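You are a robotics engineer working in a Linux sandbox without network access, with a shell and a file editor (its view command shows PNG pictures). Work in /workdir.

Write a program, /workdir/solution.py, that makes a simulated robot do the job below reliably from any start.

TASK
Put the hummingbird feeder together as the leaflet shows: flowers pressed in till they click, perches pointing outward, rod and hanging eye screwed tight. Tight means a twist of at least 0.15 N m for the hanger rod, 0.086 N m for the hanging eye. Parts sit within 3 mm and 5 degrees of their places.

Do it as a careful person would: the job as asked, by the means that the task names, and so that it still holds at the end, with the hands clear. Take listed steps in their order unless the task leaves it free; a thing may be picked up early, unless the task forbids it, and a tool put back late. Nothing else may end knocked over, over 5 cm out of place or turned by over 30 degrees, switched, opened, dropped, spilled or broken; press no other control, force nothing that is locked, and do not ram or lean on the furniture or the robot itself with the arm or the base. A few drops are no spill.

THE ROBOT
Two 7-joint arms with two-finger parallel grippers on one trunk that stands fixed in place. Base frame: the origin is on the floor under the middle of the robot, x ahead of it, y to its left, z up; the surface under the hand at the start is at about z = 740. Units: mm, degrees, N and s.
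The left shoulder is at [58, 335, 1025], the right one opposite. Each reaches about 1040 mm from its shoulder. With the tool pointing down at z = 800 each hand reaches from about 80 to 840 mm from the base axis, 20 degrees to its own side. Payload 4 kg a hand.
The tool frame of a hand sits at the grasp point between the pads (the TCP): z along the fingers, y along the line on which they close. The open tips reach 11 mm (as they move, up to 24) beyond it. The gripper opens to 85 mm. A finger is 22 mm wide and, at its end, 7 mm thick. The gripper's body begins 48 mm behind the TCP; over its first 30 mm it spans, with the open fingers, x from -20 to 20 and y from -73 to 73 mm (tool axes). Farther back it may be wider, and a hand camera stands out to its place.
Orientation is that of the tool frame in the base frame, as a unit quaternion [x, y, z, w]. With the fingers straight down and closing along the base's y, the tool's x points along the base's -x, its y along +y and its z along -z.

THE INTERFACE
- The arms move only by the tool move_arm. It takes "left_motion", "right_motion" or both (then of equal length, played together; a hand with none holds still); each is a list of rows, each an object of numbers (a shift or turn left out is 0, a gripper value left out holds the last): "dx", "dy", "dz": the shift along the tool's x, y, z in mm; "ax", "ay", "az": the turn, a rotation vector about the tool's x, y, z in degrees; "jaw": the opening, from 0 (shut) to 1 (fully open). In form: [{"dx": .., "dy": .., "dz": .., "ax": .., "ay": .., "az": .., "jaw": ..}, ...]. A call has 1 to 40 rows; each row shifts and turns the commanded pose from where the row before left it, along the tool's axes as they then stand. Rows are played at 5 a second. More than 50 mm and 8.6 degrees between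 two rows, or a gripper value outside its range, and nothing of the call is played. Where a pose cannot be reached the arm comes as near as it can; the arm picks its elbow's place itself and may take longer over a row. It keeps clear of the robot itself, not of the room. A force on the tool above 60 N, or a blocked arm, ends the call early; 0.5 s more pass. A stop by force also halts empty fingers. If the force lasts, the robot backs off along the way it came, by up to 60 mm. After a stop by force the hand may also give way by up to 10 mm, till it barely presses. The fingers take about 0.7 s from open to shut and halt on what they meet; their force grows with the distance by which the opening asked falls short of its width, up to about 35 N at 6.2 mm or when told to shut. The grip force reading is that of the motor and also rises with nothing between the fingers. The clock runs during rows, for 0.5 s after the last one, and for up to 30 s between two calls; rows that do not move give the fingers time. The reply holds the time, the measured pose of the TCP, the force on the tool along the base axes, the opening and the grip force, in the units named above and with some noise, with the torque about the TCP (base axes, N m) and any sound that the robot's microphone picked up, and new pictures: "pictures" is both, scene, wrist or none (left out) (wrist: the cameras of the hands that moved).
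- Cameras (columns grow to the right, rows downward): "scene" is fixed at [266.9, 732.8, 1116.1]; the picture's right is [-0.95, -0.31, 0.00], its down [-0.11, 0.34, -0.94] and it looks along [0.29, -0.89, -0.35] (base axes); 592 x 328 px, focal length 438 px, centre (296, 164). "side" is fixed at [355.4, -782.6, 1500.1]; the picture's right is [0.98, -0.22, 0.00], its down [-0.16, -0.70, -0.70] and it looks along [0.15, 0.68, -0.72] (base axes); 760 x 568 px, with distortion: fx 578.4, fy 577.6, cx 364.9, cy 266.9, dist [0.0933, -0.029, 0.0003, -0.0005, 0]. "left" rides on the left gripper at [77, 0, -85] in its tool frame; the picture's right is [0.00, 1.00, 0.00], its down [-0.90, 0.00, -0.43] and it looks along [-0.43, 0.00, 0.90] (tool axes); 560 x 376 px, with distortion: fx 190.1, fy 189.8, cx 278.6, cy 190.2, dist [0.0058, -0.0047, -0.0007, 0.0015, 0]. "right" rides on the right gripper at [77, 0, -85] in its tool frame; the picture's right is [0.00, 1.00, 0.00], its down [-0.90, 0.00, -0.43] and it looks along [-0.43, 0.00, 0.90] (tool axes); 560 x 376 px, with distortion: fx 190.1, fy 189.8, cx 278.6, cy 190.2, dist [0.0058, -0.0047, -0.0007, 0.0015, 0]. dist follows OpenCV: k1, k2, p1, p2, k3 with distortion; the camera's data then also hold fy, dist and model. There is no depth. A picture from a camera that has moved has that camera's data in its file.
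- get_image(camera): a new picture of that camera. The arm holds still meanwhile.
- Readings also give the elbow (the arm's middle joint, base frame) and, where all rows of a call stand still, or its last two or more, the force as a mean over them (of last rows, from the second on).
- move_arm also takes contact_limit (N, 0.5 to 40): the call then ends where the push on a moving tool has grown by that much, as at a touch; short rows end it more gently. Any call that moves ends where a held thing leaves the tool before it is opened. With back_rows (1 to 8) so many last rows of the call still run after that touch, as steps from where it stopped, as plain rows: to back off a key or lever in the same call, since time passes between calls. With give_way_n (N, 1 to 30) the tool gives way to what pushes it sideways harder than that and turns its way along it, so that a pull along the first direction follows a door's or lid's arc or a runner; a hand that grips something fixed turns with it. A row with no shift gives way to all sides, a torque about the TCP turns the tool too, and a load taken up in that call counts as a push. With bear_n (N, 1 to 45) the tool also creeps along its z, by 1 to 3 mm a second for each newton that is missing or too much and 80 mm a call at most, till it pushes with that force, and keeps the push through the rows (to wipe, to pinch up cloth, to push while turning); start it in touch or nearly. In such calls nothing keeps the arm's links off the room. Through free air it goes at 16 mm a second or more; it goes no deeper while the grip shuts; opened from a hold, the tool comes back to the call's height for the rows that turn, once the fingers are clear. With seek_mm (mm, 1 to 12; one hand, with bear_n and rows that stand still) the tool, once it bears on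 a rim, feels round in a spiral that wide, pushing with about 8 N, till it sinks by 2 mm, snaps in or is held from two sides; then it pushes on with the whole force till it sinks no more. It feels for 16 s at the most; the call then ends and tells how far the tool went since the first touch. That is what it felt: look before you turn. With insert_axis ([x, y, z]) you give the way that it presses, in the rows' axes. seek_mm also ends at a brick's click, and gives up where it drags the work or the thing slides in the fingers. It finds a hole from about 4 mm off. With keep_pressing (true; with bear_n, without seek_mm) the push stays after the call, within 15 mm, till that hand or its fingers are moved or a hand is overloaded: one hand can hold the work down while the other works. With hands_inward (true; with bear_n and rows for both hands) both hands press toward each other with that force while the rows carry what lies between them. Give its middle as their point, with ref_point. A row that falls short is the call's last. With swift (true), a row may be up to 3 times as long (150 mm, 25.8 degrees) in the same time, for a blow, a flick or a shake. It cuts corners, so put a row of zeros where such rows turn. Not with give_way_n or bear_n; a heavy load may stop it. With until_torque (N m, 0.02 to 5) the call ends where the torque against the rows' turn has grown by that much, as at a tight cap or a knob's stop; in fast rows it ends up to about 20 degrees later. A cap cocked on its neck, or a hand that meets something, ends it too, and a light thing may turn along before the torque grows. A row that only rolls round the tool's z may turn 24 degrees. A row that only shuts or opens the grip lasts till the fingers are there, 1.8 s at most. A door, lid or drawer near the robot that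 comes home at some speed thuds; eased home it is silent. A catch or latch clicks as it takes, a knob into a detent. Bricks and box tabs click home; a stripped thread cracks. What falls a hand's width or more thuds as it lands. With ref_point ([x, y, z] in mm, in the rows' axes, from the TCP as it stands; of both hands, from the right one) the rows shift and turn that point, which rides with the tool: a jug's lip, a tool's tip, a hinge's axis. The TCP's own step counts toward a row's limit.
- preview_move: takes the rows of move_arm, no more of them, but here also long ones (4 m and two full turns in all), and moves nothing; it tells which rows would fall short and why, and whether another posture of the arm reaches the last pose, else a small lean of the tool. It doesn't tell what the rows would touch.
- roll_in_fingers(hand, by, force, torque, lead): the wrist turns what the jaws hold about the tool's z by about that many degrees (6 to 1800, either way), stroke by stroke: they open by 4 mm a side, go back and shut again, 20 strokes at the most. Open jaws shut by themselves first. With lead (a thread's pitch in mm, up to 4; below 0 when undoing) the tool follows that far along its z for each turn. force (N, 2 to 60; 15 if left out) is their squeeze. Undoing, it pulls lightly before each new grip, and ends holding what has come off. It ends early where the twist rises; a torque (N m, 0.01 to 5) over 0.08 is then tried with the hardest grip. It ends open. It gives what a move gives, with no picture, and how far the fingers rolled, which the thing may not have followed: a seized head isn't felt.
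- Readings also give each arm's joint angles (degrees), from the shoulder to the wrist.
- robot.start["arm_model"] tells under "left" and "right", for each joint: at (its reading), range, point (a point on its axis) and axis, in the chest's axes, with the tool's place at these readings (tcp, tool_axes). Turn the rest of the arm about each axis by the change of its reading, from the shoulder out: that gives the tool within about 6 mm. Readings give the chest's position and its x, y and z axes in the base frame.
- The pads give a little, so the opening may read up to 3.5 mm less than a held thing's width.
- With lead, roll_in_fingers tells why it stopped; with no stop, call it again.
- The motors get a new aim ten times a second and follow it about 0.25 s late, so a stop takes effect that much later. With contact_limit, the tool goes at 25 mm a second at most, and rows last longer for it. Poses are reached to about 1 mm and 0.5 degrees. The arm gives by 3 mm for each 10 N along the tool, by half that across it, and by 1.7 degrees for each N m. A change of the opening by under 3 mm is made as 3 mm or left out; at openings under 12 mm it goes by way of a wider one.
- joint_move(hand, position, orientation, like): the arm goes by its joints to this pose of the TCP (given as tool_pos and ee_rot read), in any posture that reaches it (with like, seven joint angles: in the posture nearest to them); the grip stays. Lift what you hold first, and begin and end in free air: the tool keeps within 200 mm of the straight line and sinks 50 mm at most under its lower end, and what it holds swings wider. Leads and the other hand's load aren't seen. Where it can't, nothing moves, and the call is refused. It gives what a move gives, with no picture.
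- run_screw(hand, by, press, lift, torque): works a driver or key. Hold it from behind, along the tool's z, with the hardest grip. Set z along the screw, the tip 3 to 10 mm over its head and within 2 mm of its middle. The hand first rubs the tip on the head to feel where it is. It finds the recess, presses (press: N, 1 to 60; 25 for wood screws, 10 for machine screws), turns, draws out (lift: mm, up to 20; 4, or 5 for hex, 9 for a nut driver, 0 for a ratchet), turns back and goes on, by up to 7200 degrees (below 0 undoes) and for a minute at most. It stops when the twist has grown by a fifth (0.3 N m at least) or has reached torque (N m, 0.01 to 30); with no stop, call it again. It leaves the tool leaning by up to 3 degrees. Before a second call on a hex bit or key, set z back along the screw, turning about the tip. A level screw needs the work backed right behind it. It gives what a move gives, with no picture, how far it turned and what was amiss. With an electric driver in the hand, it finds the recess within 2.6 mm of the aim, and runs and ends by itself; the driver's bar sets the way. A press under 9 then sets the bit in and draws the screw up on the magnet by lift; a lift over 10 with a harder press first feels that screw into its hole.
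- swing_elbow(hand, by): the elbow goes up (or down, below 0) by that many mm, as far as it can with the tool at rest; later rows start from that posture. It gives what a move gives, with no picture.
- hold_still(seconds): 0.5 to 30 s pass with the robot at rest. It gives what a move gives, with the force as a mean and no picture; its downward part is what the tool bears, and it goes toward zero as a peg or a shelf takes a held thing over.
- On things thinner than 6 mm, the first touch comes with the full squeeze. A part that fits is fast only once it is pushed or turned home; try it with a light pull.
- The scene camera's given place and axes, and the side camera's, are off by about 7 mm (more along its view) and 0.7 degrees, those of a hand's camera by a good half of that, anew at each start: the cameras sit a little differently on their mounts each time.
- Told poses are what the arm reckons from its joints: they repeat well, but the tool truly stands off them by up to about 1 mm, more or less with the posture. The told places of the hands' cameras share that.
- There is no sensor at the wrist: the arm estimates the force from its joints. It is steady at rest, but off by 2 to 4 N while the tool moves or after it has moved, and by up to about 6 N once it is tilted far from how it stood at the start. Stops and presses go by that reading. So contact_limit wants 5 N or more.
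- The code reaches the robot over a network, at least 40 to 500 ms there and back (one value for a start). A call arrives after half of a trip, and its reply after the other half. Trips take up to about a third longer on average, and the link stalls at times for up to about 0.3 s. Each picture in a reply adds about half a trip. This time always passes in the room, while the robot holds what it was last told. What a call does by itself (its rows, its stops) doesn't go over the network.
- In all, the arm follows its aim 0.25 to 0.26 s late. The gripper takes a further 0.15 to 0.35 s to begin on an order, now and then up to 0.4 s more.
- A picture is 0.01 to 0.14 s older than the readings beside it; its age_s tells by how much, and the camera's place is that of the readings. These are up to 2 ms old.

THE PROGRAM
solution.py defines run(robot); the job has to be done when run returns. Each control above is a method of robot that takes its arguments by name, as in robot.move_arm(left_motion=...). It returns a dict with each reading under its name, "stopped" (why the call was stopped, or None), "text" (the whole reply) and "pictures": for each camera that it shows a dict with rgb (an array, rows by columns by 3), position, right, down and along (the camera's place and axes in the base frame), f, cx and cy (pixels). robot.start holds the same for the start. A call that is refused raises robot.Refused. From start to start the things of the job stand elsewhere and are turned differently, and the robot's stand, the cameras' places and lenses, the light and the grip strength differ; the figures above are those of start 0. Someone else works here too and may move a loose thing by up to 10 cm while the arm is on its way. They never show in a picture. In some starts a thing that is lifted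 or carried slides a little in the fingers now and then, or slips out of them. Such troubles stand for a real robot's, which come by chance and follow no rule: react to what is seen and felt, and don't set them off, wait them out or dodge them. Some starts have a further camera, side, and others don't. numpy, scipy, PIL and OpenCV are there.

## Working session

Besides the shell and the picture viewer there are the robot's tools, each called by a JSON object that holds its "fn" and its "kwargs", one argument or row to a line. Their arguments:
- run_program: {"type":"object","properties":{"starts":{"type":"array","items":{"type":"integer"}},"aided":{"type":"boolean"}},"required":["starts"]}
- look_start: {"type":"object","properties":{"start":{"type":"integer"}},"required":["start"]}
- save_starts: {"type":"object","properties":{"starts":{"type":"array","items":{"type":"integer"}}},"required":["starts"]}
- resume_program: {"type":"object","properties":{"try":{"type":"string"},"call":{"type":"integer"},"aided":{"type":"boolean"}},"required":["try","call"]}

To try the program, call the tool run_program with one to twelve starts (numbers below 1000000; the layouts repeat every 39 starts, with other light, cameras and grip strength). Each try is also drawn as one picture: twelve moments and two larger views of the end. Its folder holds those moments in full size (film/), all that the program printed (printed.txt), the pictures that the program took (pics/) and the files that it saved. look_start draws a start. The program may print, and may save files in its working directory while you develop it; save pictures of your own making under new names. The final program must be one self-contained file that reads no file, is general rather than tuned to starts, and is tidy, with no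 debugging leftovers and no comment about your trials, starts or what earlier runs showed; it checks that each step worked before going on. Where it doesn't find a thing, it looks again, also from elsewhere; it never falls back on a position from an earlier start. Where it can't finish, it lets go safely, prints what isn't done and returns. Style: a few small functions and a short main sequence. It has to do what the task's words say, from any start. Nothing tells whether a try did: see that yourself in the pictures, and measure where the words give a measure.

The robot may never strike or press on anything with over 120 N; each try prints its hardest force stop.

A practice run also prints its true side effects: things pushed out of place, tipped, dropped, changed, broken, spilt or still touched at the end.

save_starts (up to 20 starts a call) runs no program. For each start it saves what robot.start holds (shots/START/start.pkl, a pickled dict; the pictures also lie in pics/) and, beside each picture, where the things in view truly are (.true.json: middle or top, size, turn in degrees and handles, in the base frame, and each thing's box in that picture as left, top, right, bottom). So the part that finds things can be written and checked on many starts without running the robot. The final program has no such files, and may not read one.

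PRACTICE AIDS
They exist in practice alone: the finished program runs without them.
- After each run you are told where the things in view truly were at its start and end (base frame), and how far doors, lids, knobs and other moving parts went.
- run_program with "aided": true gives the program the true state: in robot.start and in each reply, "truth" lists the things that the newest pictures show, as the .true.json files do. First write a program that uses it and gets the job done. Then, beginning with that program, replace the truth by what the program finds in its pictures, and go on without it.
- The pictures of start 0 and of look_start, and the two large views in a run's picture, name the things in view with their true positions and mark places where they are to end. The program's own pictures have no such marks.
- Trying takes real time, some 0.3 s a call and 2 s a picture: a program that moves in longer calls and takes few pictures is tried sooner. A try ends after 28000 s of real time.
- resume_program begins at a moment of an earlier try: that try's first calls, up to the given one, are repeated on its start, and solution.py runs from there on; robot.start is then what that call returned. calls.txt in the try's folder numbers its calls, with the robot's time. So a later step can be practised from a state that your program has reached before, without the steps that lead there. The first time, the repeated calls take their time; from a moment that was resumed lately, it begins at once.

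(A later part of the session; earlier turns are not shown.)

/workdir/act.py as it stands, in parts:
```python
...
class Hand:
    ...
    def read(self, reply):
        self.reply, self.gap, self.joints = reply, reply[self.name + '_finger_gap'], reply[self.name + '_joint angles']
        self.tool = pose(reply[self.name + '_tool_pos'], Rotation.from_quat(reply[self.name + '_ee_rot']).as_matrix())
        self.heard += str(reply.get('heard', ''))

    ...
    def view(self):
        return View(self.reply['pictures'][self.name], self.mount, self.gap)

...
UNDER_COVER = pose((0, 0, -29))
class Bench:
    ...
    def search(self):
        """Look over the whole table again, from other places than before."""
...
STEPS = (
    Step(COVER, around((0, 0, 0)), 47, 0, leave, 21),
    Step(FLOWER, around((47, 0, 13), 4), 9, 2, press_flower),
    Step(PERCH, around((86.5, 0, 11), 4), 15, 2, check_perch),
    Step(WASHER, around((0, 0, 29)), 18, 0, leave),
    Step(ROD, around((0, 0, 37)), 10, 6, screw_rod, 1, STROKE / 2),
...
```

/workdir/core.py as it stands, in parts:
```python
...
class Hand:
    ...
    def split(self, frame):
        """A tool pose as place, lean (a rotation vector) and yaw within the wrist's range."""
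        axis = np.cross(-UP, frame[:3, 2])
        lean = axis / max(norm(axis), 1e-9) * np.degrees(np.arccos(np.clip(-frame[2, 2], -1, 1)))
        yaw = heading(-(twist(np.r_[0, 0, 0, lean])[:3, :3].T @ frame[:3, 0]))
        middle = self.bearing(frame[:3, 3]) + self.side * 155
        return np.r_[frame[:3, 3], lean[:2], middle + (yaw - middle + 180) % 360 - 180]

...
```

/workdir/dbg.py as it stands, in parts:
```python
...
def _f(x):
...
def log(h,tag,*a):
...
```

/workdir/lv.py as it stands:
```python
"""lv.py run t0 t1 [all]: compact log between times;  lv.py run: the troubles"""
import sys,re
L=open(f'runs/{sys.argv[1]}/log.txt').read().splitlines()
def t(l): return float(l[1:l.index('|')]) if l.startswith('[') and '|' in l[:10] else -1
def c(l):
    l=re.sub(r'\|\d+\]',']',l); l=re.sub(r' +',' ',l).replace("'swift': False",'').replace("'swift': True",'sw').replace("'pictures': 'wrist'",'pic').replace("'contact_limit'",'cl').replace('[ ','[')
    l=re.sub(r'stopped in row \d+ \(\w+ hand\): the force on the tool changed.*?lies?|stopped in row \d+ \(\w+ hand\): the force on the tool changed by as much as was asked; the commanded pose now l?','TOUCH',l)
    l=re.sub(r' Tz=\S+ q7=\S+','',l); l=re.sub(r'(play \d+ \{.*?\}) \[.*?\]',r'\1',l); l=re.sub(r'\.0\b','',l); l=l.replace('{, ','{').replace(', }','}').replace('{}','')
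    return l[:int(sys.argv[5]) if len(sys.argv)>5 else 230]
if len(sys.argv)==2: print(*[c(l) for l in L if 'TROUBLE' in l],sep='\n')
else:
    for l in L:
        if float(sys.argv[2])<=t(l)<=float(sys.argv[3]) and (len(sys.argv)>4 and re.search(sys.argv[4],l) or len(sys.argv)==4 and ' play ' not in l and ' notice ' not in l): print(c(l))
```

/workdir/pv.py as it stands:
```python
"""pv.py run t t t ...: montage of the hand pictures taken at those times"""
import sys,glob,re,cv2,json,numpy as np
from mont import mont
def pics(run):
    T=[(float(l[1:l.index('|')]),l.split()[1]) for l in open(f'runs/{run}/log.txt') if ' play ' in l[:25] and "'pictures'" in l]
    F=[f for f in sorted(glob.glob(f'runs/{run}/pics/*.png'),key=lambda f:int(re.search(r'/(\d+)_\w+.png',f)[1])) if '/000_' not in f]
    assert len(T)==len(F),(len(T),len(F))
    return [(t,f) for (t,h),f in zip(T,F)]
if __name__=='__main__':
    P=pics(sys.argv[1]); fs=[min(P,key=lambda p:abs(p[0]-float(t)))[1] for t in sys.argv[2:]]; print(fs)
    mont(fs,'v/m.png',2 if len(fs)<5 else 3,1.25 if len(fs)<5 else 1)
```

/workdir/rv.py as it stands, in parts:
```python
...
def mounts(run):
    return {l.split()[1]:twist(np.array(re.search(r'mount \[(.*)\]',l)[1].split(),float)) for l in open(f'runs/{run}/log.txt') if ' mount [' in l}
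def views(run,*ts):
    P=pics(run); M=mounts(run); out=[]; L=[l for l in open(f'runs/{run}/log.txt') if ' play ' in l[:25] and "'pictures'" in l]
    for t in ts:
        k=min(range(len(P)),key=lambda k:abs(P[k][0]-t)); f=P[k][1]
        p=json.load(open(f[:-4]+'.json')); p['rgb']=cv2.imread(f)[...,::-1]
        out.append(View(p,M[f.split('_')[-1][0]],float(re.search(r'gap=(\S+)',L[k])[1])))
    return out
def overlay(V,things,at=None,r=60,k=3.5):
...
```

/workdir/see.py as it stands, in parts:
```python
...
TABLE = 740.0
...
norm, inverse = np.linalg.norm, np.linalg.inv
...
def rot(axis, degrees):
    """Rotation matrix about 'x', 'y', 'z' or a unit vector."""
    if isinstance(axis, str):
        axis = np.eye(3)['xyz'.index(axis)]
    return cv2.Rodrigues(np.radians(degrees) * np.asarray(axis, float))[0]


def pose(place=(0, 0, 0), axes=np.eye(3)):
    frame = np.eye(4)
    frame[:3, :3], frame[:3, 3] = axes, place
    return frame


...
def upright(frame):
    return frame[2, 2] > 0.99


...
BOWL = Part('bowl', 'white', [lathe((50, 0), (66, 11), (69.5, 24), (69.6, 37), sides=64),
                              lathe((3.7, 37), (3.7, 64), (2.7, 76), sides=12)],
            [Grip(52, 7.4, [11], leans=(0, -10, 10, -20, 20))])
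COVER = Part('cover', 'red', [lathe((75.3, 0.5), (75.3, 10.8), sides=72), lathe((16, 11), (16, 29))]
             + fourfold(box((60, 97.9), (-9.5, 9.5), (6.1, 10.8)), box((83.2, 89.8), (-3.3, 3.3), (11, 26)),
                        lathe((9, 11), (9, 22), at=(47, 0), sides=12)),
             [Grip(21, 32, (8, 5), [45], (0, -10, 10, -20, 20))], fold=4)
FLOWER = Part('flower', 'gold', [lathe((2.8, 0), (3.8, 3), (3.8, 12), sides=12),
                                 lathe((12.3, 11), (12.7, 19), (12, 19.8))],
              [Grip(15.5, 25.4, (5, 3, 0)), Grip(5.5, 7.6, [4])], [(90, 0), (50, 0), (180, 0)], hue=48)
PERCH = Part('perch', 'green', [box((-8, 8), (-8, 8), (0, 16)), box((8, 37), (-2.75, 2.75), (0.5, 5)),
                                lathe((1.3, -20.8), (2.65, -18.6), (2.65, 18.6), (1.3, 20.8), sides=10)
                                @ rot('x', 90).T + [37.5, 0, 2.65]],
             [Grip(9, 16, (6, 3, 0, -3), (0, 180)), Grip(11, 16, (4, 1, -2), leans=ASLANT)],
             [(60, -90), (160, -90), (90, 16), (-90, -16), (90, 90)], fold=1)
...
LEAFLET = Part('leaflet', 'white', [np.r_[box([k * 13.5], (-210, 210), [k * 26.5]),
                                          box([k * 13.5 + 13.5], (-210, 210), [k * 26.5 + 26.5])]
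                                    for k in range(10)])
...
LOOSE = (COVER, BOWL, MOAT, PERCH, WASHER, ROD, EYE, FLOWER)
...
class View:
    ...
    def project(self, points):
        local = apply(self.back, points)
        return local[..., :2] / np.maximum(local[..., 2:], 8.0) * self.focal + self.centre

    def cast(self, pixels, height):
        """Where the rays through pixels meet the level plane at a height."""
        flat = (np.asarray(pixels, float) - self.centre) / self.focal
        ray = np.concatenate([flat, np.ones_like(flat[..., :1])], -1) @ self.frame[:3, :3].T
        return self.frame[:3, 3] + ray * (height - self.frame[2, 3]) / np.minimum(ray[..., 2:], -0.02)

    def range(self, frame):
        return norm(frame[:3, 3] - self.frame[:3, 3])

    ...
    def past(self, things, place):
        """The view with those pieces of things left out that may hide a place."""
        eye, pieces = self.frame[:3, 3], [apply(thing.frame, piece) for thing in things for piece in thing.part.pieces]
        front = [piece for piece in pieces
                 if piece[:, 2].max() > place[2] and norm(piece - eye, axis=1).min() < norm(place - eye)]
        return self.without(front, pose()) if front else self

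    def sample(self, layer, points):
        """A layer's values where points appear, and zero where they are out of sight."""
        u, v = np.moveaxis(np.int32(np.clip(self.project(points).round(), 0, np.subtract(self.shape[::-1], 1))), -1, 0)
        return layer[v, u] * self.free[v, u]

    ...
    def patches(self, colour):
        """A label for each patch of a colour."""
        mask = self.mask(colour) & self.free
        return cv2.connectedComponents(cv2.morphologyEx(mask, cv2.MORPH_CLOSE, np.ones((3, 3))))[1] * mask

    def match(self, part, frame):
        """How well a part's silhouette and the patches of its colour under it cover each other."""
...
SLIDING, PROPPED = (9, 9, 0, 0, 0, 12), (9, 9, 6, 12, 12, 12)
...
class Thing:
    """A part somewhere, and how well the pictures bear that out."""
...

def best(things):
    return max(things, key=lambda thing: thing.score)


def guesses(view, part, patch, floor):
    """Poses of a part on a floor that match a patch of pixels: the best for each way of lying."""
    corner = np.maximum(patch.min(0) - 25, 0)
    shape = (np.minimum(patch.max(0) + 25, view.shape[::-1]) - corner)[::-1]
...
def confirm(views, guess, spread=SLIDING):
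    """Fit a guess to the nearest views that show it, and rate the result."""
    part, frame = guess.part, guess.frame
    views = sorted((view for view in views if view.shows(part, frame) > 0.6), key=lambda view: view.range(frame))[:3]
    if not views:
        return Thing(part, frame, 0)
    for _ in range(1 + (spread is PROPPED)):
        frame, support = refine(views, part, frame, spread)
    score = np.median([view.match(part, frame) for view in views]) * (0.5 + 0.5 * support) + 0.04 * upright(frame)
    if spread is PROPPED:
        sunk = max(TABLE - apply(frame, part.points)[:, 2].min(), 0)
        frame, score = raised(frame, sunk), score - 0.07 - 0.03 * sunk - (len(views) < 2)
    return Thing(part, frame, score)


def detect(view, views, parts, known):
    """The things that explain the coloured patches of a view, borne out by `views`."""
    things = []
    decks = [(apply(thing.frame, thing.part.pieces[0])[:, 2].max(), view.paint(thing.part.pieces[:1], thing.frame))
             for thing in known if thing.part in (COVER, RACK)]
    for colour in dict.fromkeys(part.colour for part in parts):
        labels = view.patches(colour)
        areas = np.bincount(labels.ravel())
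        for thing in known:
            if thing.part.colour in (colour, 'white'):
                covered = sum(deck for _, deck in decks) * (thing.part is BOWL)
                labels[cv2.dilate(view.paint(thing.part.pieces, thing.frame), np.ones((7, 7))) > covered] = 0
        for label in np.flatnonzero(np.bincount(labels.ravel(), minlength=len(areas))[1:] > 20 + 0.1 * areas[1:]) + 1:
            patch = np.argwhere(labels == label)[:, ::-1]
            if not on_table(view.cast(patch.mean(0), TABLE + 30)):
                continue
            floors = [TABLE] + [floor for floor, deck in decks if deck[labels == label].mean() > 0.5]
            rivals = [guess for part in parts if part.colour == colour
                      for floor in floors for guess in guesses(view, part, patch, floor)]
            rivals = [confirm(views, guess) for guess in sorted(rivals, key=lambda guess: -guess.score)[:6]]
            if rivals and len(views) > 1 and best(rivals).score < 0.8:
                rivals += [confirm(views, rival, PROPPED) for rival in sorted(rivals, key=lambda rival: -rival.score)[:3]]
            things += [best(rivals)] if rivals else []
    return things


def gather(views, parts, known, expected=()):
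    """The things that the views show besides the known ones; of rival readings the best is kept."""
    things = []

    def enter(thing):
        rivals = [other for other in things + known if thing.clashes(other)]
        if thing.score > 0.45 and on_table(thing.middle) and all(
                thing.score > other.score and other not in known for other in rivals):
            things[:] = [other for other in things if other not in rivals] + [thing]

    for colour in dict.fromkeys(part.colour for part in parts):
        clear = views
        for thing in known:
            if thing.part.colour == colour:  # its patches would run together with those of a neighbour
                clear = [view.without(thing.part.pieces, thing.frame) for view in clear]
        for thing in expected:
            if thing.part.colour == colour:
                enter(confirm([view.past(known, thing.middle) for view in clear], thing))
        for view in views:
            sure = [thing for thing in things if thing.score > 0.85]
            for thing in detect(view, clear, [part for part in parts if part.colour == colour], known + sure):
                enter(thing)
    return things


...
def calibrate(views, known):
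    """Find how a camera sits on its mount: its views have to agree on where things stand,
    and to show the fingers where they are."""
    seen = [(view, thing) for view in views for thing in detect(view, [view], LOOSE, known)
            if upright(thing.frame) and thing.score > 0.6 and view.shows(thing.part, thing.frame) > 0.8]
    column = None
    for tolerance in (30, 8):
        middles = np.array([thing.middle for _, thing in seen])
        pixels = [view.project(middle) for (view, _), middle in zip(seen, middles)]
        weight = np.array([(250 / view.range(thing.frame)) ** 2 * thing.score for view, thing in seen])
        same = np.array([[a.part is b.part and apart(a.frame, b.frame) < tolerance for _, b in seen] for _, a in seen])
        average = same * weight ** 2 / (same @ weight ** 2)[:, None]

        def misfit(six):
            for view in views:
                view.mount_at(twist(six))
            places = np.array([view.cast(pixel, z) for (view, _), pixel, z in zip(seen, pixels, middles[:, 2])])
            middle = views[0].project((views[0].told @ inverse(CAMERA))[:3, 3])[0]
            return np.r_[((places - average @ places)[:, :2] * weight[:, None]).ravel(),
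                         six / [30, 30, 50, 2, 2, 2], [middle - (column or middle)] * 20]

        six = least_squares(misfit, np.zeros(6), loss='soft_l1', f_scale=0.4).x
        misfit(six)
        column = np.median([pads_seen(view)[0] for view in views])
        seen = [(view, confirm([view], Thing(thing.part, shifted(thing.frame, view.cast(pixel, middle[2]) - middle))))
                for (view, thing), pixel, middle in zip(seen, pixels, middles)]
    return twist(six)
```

```bash
cd /workdir && python lv.py 025_start26 380 485 'pic|notice|refit|plan|TROU' 230 | tail -32; echo; python lv.py 025_start28 500 570 'pic|notice|refit|plan|TROU' 200 | head -30; echo;  python lv.py 025_start31 140 260 'pic|notice|refit|plan|TROU' 230 | head -20
```

```text
[380.6] l play 8 {sw, pic} p=[400.4 120. 920.1] roll=240 gap=85.3 F=[0.4, -1.4, 0.9] 
[383.5] l play 8 {sw, pic} p=[400.7 120.1 920.8] roll=335 gap=85.3 F=[-0.5, -0.7, -0.2] 
[388.7] l play 11 {sw, pic} p=[600.4 400. 930.4] roll=200 gap=85.3 F=[0.6, 0.5, 1.2] 
[391.4] l play 8 {sw, pic} p=[380.3 480.6 990.9] roll=110 gap=85.3 F=[-0.3, 0.2, 2.4] 
[395.6] r play 9 {sw, pic} p=[399.6 -119.7 920.3] roll=50 gap=85.3 F=[2, 1.9, -0.5] 
[398.2] r play 8 {sw, pic} p=[400. -120.2 920.6] roll=145 gap=85.3 F=[-1, 0.5, 1.7] 
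[400.8] r play 8 {sw, pic} p=[400.1 -119.6 920.4] roll=240 gap=85.3 F=[0.3, 2.1, 1.2] 
[403.6] r play 8 {sw, pic} p=[399.9 -119.9 920.5] roll=335 gap=85.3 F=[-0.3, 0.4, 1.8] 
[406.8] r play 11 {sw, pic} p=[599.6 -400.5 930.7] roll=200 gap=85.3 F=[-0.4, 3.2, -0.4] 
[409.5] r play 8 {sw, pic} p=[379.9 -480. 990.9] roll=110 gap=85.3 F=[-1.3, 1.5, -0.6] 
[409.5] r notice [moat[847.9 182.3 740. ] y4 t0 s0.90; perch[672.5 -243.6 740. ] y-112 t0 s0.92; perch[340.9 -469.3 740. ] y77 t0 s0.90; perch[577. -346.1 740. ] y-38 t0 s0.86; perch[774.4 -467. 740. ] y71 t0 s0.92; washer[759.8 4
[409.5] r plan cost 17.8 right flower[501.8 -82.8 740. ] y-1 t0 s0.70 w25.4 hc4.9 lean 10 roll 158 -> [599. -20. 782.] t0 seat MID [502. -83. 750.] TRUTH [([503, -88, 749], 19, 49)]
[429.4] r play 8 {sw, pic} p=[575.2 -184.7 832.3] roll=143 gap=38 F=[0.1, 1.9, 1.2] 
[431.7] r play 6 {sw, pic} p=[382.1 -42.5 832.5] roll=169 gap=38 F=[-1.5, 1, 0.9] 
[433.5] r play 4 {sw, pic} p=[468.9 -121.4 814.2] roll=156 gap=38 F=[0.2, 2.5, 0.4] 
[433.5] r notice [moat[847.9 182.3 740. ] y4 t0 s0.90; perch[340.9 -469.3 740. ] y77 t0 s0.90; perch[774.4 -467. 740. ] y71 t0 s0.92; washer[759.8 414.9 740. ] y-2 t0 s0.88; flower[501.8 -82.8 740. ] y-1 t0 s0.70; rod[776.5 290.2 
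[433.5] r plan cost 15.5 right flower[501.8 -82.8 740. ] y-1 t0 s0.70 w25.4 hc4.9 lean 10 roll 158 -> [599. -20. 782.] t0 seat MID [502. -83. 750.] TRUTH [([503, -88, 749], 19, 49)]
[446.7] r TROUBLE the fingers missed the flower
[451.2] r play 8 {sw, pic} p=[504.6 -140.2 940.1] roll=102 gap=85.3 F=[-0.4, 2.2, 1] 
[454] r play 9 {sw, pic} p=[445.2 -91.4 940. ] roll=211 gap=85.3 F=[0, 1.8, 0.5] 
[454] r notice [moat[847.9 182.3 740. ] y4 t0 s0.90; perch[340.9 -469.3 740. ] y77 t0 s0.90; perch[774.4 -467. 740. ] y71 t0 s0.92; washer[759.8 414.9 740. ] y-2 t0 s0.88; flower[501.8 -82.8 740. ] y-1 t0 s0.70; rod[776.5 290.2 74
[454] r plan cost 17.6 right flower[501.8 -82.8 740. ] y-1 t0 s0.70 w25.4 hc6.4 lean 10 roll 158 -> [599. -20. 782.] t0 seat MID [502. -83. 750.] TRUTH [([509, -89, 749], 45, 49)]
[463.6] r play 5 {sw, pic} p=[382.2 -42.8 832.5] roll=169 gap=38 F=[0.8, 1.6, 1.7] 
[465.8] r play 6 {sw, pic} p=[575.5 -186.4 832.4] roll=143 gap=38 F=[-0.1, 0.1, 1.6] 
[467.7] r play 4 {sw, pic} p=[468.3 -121.6 814.7] roll=156 gap=38 F=[-0.1, 2.5, 1.6] 
[467.7] r notice [moat[847.9 182.3 740. ] y4 t0 s0.90; perch[340.9 -469.3 740. ] y77 t0 s0.90; perch[774.4 -467. 740. ] y71 t0 s0.92; washer[759.8 414.9 740. ] y-2 t0 s0.88; flower[501.8 -82.8 740. ] y-1 t0 s0.70; rod[776.5 290.2 
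[467.7] r plan cost 17 right flower[501.8 -82.8 740. ] y-1 t0 s0.70 w25.4 hc6.4 lean 10 roll 158 -> [599. -20. 782.] t0 seat MID [502. -83. 750.] TRUTH [([509, -89, 749], 45, 49)]
[481.1] r TROUBLE the fingers missed the flower
[484.9] r play 8 {sw, pic} p=[504.5 -140. 940.2] roll=103 gap=85.3 F=[0.3, 3.9, -1.4] 

[501.5] r play 4 {sw, pic} p=[458.4 -592.4 839.6] roll=156 gap=28.5 F=[0.9, 0.7, -0.5] 
[501.5] r notice [moat[714.8 253.6 770.8] y168 t169 s0.86; rod[736.2 158.4 740. ] y-1 t0 s0.91; washer[517.6 248.2 740. ] y-0 t0 s0.85; eye[715.7 -403.4 751.7] y-18 t90 s0.83; perch[523.2 -605.9 740. 
[501.5] r plan cost 9.3 right perch[523.2 -605.9 740. ] y-12 t0 s0.88 w16 hc0 lean 10 roll 159 -> [680. 20. 780.] t0 seat MID [523. -606. 748.] TRUTH [([539, -608, 748], -12, 0)]
[515.3] r TROUBLE a part slipped out of the fingers
[519.1] r play 6 {sw, pic} p=[659.1 -28.2 939.9] roll=138 gap=85.1 F=[0, 0.6, -1.4] 
[522.1] r play 9 {sw, pic} p=[632.1 43.1 939.9] roll=245 gap=85.1 F=[2, -0.3, -1.5] 
[522.1] r notice [moat[714.8 253.6 770.8] y168 t169 s0.86; washer[517.6 248.2 740. ] y-0 t0 s0.85; eye[715.7 -403.4 751.7] y-18 t90 s0.83; rod[737. 158.8 740. ] y-5 t0 s0.87] [leaflet[796.7 -143.3 740
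[522.1] r plan None
[530.2] l play 9 {sw, pic} p=[399.9 119. 920.4] roll=50 gap=85.1 F=[-2.1, 1.6, -0.3] 
[532.8] l play 8 {sw, pic} p=[400.2 119.4 920. ] roll=145 gap=85.1 F=[-0.6, -0.2, -0.4] 
[535.4] l play 8 {sw, pic} p=[400.8 119.8 920.5] roll=240 gap=85.1 F=[-0.3, 1.4, 0.3] 
[538.1] l play 8 {sw, pic} p=[400.6 120. 920.2] roll=335 gap=85.1 F=[-0.4, 1.4, 0.7] 
[543.4] l play 11 {sw, pic} p=[600.4 400.3 930.5] roll=200 gap=85.1 F=[-0.7, 2.4, -0.7] 
[546] l play 8 {sw, pic} p=[380.5 479.8 989.6] roll=110 gap=85.1 F=[-1, 1.3, -1.9] 
[549.7] r play 9 {sw, pic} p=[400.7 -120.1 919.6] roll=50 gap=85.1 F=[-0.6, -0.6, -2.1] 
[552.3] r play 8 {sw, pic} p=[400.7 -119.9 920. ] roll=145 gap=85.1 F=[0.3, -0.2, -1.6] 
[555.1] r play 8 {sw, pic} p=[400.6 -120.3 919.7] roll=240 gap=85.1 F=[0, -0.9, -0.9] 
[557.9] r play 8 {sw, pic} p=[400.5 -120.2 919.7] roll=335 gap=85.1 F=[1.5, 1.1, -1] 
[563.4] r play 11 {sw, pic} p=[600.6 -400.3 930.1] roll=200 gap=85.1 F=[0.8, -0.3, -1.8] 
[566] r play 8 {sw, pic} p=[380.2 -480.4 990.6] roll=110 gap=85.1 F=[0.5, 0.6, -1.5] 
[566] r notice [moat[716. 257.3 740. ] y3 t0 s1.00; washer[517.7 248.5 740. ] y1 t0 s0.92; rod[735.6 158.6 740. ] y9 t0 s0.61; eye[716.3 -403.4 751.7] y-19 t90 s0.81] [leaflet[796.7 -143.3 740. ] y-5 
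[566] r plan None
[566] r TROUBLE found no way to take the perch

[141.3] r play 8 {sw, pic} p=[372.5 -124.8 858.1] roll=187 gap=38.1 F=[0.9, 0.7, 0.6] 
[143.6] r play 8 {sw, pic} p=[482.5 -337.2 833.1] roll=152 gap=38.1 F=[0.2, 0.1, -1.3] 
[145] r play 4 {sw, pic} p=[427.2 -229.6 822.7] roll=170 gap=38.1 F=[0.2, 0.9, 0.2] 
[145] r notice [moat[739.8 115.1 740. ] y1 t0 s0.98; perch[893.8 -349.8 740. ] y-151 t0 s0.74; washer[495.7 254.4 740. ] y-3 t0 s0.89; rod[631.7 158.9 740. ] y4 t0 s0.86; flower[647.6 -524.7 740. ] y0 t0 s0.89; perch[714.3 -227.4 
[145] r plan cost 1.7 right flower[462.4 -212.1 740. ] y10 t0 s0.89 w25.4 hc0 lean 0 roll 167 -> [326. -39. 782.] t0 seat MID [462. -212. 750.] TRUTH [([463, -213, 750], -29, 0)]
[155.6] r TROUBLE a part slipped out of the fingers
[158.7] r play 6 {sw, pic} p=[365.2 -71.9 940.4] roll=81 gap=85.2 F=[-0.2, 2.2, -0.9] 
[161.2] r play 9 {sw, pic} p=[287.3 -71.6 940.2] roll=189 gap=85.2 F=[1.3, 0.3, -1.2] 
[161.2] r notice [moat[739.8 115.1 740. ] y1 t0 s0.98; perch[893.8 -349.8 740. ] y-151 t0 s0.74; washer[495.7 254.4 740. ] y-3 t0 s0.89; rod[631.7 158.9 740. ] y4 t0 s0.86; flower[647.6 -524.7 740. ] y0 t0 s0.89; perch[714.3 -227.
[161.2] r plan cost 3.8 right flower[641.5 -404.6 740. ] y-13 t0 s0.92 w25.4 hc0 lean 0 roll 186 -> [326. -39. 782.] t0 seat MID [642. -405. 750.] TRUTH [([641, -405, 750], -176, 0)]
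[165.7] r play 10 {sw, pic} p=[630.8 -278.5 832.2] roll=199 gap=37.5 F=[2.2, 0.6, -0.5] 
[167.6] r play 6 {sw, pic} p=[576.8 -513.1 832.5] roll=174 gap=37.5 F=[1.1, 0.4, -0.4] 
[169.1] r play 4 {sw, pic} p=[603.6 -395.4 822.4] roll=186 gap=37.5 F=[1, 0.8, -1.2] 
[169.1] r notice [moat[739.8 115.1 740. ] y1 t0 s0.98; perch[893.8 -349.8 740. ] y-151 t0 s0.74; washer[495.7 254.4 740. ] y-3 t0 s0.89; rod[631.7 158.9 740. ] y4 t0 s0.86; eye[375.2 -112.3 740. ] y19 t0 s0.62; perch[714.2 -227.3 
[169.1] r plan cost 1.6 right flower[641.3 -404.2 740. ] y-4 t0 s0.85 w25.4 hc0 lean 0 roll 187 -> [326. -39. 782.] t0 seat MID [641. -404. 750.] TRUTH [([641, -405, 750], -176, 0)]
[183.8] r play 23 {pic} p=[325. -39.7 843.9] roll=138 gap=25.1 F=[0.9, 1.7, -0.6] TRUTH [([390, -57, 792], -93, 0), ([325, -40, 819], -72, 0)]
[183.8] r refit [-0.07 0.1 0. 0. 0. -0.05] 1.00 [349.1 -80.26] -150.22 TRUE cover [349, -81, 783] y30 t0 perch [] 
[194.1] r plan cost 4 right flower[648.1 -524.9 740. ] y-1 t0 s0.75 w25.4 hc0 lean 0 roll 133 -> [372. -121. 782.] t0 seat MID [648. -525. 750.] TRUTH [([648, -525, 750], -99, 0)]
[197.4] r play 13 {sw, pic} p=[551.7 -443.1 833.8] roll=136 gap=38.1 F=[0.6, 1.8, 0] 
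[199.5] r play 6 {sw, pic} p=[678.8 -647. 833.4] roll=122 gap=38.1 F=[1.4, 1.6, 0.6] 
```

```bash
cd /workdir && cp see.py v/see_v5.py && cp act.py v/act_v5.py && python t19.py | cut -c1-260 | head -12; cat sv.py | head -30; ls runs | awk -F_ '{print $1}' | uniq -c | tail -12
```

```text
no good 025_start26 433.5 flower 49
no good 025_start26 565.4 flower 50
no good 025_start26 597.5 flower 50
no good 025_start32 421.1 perch 0
old ['-0.05:26/534fl', '-0.02:26/468fl', '0.05:26/500fl', '0.07:23/126fl', '0.07:30/195fl', '0.07:32/480pe', '0.08:21/283fl', '0.08:31/742fl', '0.08:38/622mo'] median 0.21 scores [0.39 0.69 0.87]
mean .5 0.04 0.07 ['-0.04:26/534fl', '0.05:26/468fl', '0.06:26/500fl', '0.07:31/742fl', '0.07:38/622mo', '0.08:30/195fl', '0.08:32/480pe', '0.09:27/798mo', '0.1:21/283fl'] median 0.23 scores [0.31 0.66 0.87]
mean 0 0.04 0.07 ['-0.03:26/534fl', '0.09:31/742fl', '0.09:38/622mo', '0.11:26/500fl', '0.12:26/468fl', '0.12:27/798mo', '0.13:30/195fl', '0.13:32/449pe', '0.13:32/480pe'] median 0.33 scores [0.14 0.6  0.85]
sqrt 0.04 0.07 ['-0.03:26/534fl', '0.09:31/742fl', '0.09:38/622mo', '0.11:27/798mo', '0.12:32/480pe', '0.13:26/500fl', '0.13:32/449pe', '0.14:23/126fl', '0.14:25/344pe'] median 0.33 scores [0.21 0.73 0.92]
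med0 0.04 0.07 ['-0.04:26/534fl', '0.08:26/468fl', '0.09:31/742fl', '0.09:38/622mo', '0.1:23/126fl', '0.11:26/500fl', '0.12:27/798mo', '0.12:32/480pe', '0.13:30/195fl'] median 0.33 scores [0.18 0.63 0.85]
mean .5 0.02 0.05 ['-0.04:26/534fl', '0.05:26/468fl', '0.05:38/622mo', '0.06:26/500fl', '0.06:30/195fl', '0.07:27/798mo', '0.07:31/742fl', '0.08:23/126fl', '0.08:32/449pe'] median 0.21 scores [0.31 0.64 0.85]
mean 0 0.02 0.05 ['-0.03:26/534fl', '0.07:31/742fl', '0.07:38/622mo', '0.1:21/218fl', '0.1:23/126fl', '0.1:26/500fl', '0.1:27/798mo', '0.11:21/145fl', '0.11:30/195fl'] median 0.31 scores [0.14 0.59 0.83]
sqrt 0.02 0.05 ['-0.03:26/534fl', '0.07:31/742fl', '0.07:38/622mo', '0.09:27/798mo', '0.1:23/126fl', '0.11:21/145fl', '0.11:21/218fl', '0.11:26/500fl', '0.11:32/449pe'] median 0.31 scores [0.21 0.72 0.9 ]
import pickle,glob,sys,cv2,numpy as np
def load(s):
    return pickle.load(open(sorted(glob.glob(f'/workdir/runs/*_start{s}/survey.pkl'))[-1],'rb'))
def sheet(ims,name,cols=3,scale=1):
    ims=[cv2.resize(i,None,fx=scale,fy=scale,interpolation=cv2.INTER_AREA) for i in ims]
    while len(ims)%cols: ims.append(ims[0]*0)
    cv2.imwrite('/workdir/v/'+name+'.png',np.vstack([np.hstack(ims[i:i+cols]) for i in range(0,len(ims),cols)])[...,::-1])
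if __name__=='__main__':
    D=load(sys.argv[1]); sheet([np.uint8(d[1]['rgb']) for d in D],'sv',3,.9)
      4 014
      1 015
      1 016
      8 017
      1 018
      1 019
      8 020
      1 021
      1 022
     12 023
      1 024
     12 025
```

```bash
cd /workdir && python - <<'E'
import re
s=open('see.py').read()
s=s.replace("score = np.median([view.match(part, frame) for view in views]) * (0.5 + 0.5 * support) + 0.04 * upright(frame)",
"score = np.mean([view.match(part, frame) for view in views]) * support + 0.04 * upright(frame)")
old=s[s.index("            floors = [TABLE] + [floor for floor"):s.index("def gather(")]
new='''            floors = [TABLE] + [floor for floor, deck in decks if deck[labels == label].mean() > 0.5]
            place = view.cast(patch.mean(0), floors[-1] + 10)
            front, *others = (each.past(known, place) for each in (view, *views))
            rivals = ranked(guess for part in parts if part.colour == colour
                            for floor in floors for guess in guesses(front, part, patch, floor))
            rivals = ranked(confirm(others, guess) for guess in rivals[:6])
            if rivals and len(views) > 1 and rivals[0].score < 0.75:
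                rivals += [confirm(others, rival, PROPPED) for rival in rivals[:3]]
            things += ranked(rivals)[:1]
    return things


'''
s=s.replace(old,new)
s=s.replace('''def best(things):
    return max(things, key=lambda thing: thing.score)
''','''def best(things):
    return max(things, key=lambda thing: thing.score)


def ranked(things):
    return sorted(things, key=lambda thing: -thing.score)
''')
s=s.replace("if thing.score > 0.45 and on_table","if thing.score > 0.36 and on_table").replace("if thing.score > 0.85]","if thing.score > 0.8]").replace("thing.score > 0.6 and view.shows","thing.score > 0.55 and view.shows")
open('see.py','w').write(s)
E
cat > t20.py <<'E'
from rv import *
from rv import _f
import time
C={'26':('025_start26',(429.4,431.7,433.5),None,(503,-88,749),FLOWER),
'26b':('025_start26',(463.6,465.8,467.7),None,(509,-89,749),FLOWER),
'26c':('025_start26',(451.2,454),None,(509,-89,749),FLOWER),
'28':('025_start28',(519.1,522.1),None,(653,-67,745),PERCH),
'28b':('025_start28',(530.2,532.8,535.4,538.1,543.4,546,549.7,552.3,555.1,557.9,563.4,566),None,(653,-67,745),PERCH),
'18':('025_start18',(290.3,292.9,295.3,298.3,301.2,304),None,(568,345,750),FLOWER),
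'23':('025_start23',(400.2,402.9),None,(208,223,750),FLOWER),
'23b':('025_start23',(409.9,412.4,415,417.7,420.9,423.5),None,(208,223,750),FLOWER),
}
def state(run,t):
    """feeder and mounted things at time t from the log"""
    L=[l for l in open(f'runs/{run}/log.txt') if l.startswith('[') and '|' in l[:10] and float(l[1:l.index('|')])<=t]
    m=re.search(r'\] \S+ \[\s*(\S+)\s+(\S+)\s*\] (\S+)',[l for l in L if ' refit ' in l][-1].split('refit')[1])
    F=pose((float(m[1]),float(m[2]),769),rot('z',float(m[3])))
    K=[Thing(BOWL,F@UNDER_COVER),Thing(COVER,F)]; last=None
    for l in L:
        if ' plan cost' in l and 'seat' in l: last=np.array(re.search(r'-> \[(.*?)\]',l)[1].split(),float)
        for tag,k in ((' pressed ',1),(' perch [',2)):
            if tag in l[:30]:
                s=min(STEPS[k].seats,key=lambda s:norm((F@s)[:3,3]-last)); K.append(Thing(STEPS[k].part,F@s))
    m=re.search(r'leaflet\[(.*?)\] y(\S+)',[l for l in L if ' notice ' in l][-1])
    return F,K+[Thing(LEAFLET,pose(np.array(m[1].split(),float),rot('z',float(m[2]))))]
if __name__=='__main__':
  import sys
  rows=[]
  for name in sys.argv[1:] or C:
    run,ts,_,at,part=C[name]; at=np.array(at,float)
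    V=views(run,*ts); F,K=state(run,ts[-1]); t=time.time()
    T=gather(V,[p for p in LOOSE if p.colour==part.colour],K); T=[th for th in T if norm(th.middle-at)<60]
    print(name,round(time.time()-t,1),F[:2,3],_f(T),[th.middle for th in T])
    V=sorted((v for v in V if v.sample(v.free,at)),key=lambda v:v.range(pose(at)))[:4]
    im=overlay(V,T,at,r=50,k=3) if V else np.zeros((300,300,3),np.uint8); rows.append(np.pad(im,((0,0),(0,1200-im.shape[1]),(0,0))))
  rows+=[rows[0]*0]*(len(rows)%2)
  cv2.imwrite('v/m.png',np.hstack([np.vstack(rows[:len(rows)//2]),np.vstack(rows[len(rows)//2:])]))
E
python t20.py
```

```text
26 1.8 [552.41 -19.9 ] [flower[501.  -72.  761.6] y-4 t128 s0.79] [array([502.08, -79.76, 755.59])]
26b 1.4 [552.41 -19.9 ] [flower[506.6 -87.4 759.8] y-7 t180 s0.94] [array([506.63, -87.37, 749.9 ])]
26c 0.5 [552.41 -19.9 ] [flower[506.5 -86.5 759.8] y-0 t180 s0.86] [array([506.55, -86.47, 749.9 ])]
28 0.0 [598.68  -8.82] [] []
28b 0.1 [598.68  -8.82] [] []
18 4.2 [ 457.31 -102.67] [rod[586.6 352.7 740. ] y1 t0 s0.68] [array([586.58, 352.74, 804.25])]
23 1.9 [536.05  39.59] [] []
23b 3.5 [536.05  39.59] [] []
```

View /workdir/v/m.png

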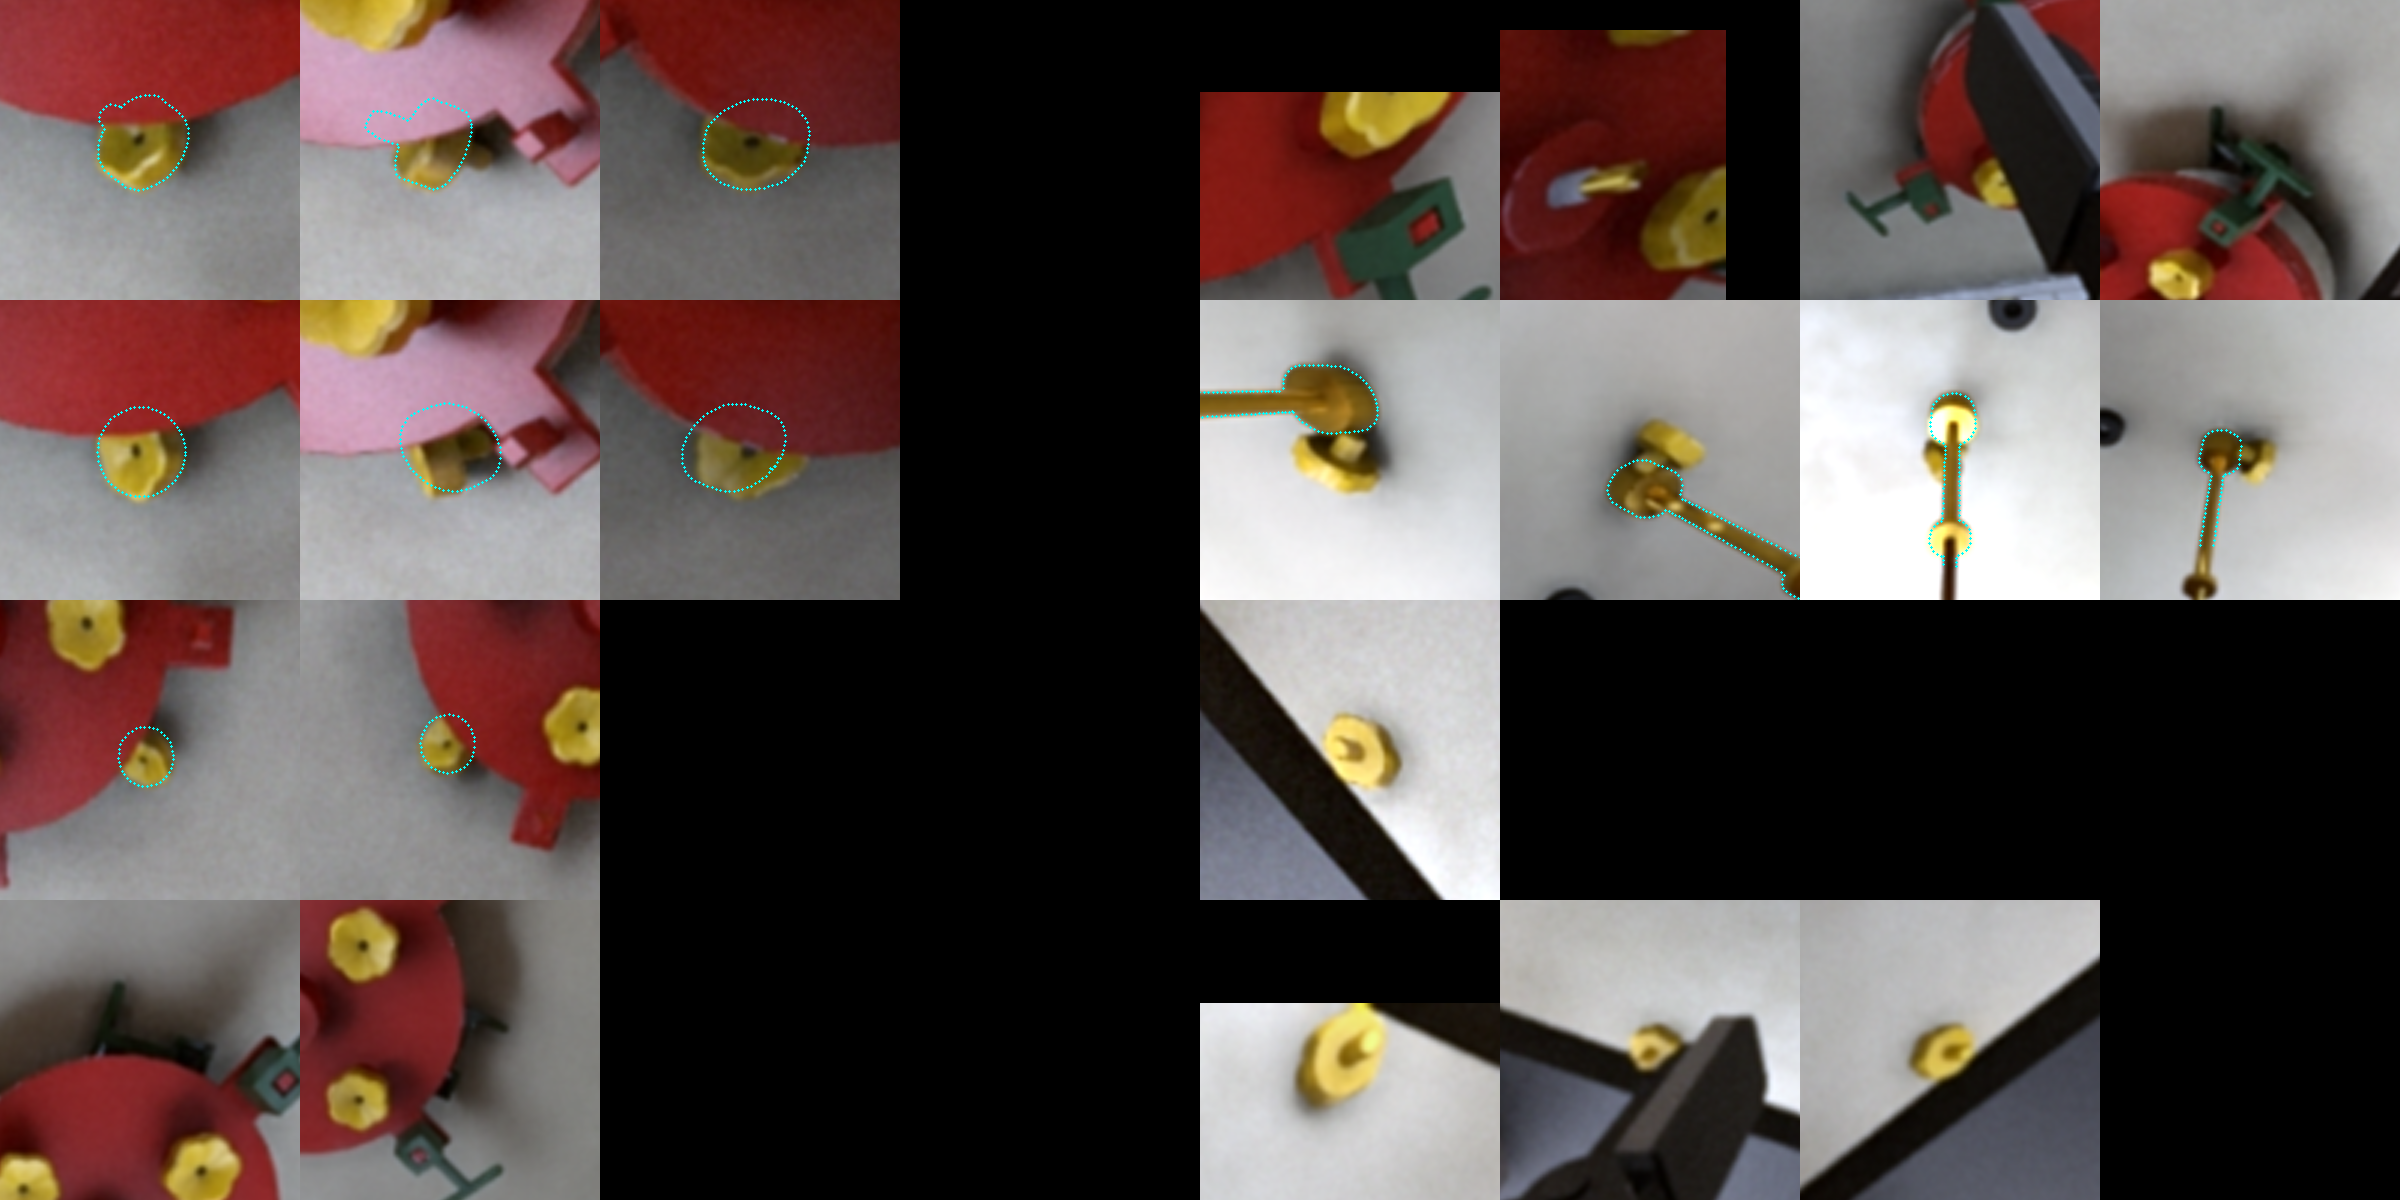

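```bash
cd /workdir && cat > t21.py <<'E'
from t20 import *
from rv import _f
ims=[]
for name in ('23','23b'):
    run,ts,_,at,part=C[name]; at=np.array(at,float)
    V=views(run,*ts); F,K=state(run,ts[-1])
    for v in V:
        if not v.sample(v.free,at): continue
        L=v.patches('gold'); p=np.int32(v.project(at)); l=L[p[1],p[0]]; patch=np.argwhere(L==l)[:,::-1]
        print(l,len(patch),v.cast(patch.mean(0),TABLE+30),_f(guesses(v,FLOWER,patch,TABLE)))
        im=np.uint8(np.clip(v.rgb[...,::-1]*150,0,255)); im[L>0]=(255,0,255); ims.append(im)
cv2.imwrite('v/m.png',np.vstack([np.hstack(ims[:2]),np.hstack(ims[2:4])]))
E
python t21.py
```

```text
1 5852 [195.74 167.58 770.  ] []
1 3142 [201.77 278.12 770.  ] []
20 1124 [213.1 283.3 770. ] []
1 2756 [203.07 240.41 770.  ] []
```

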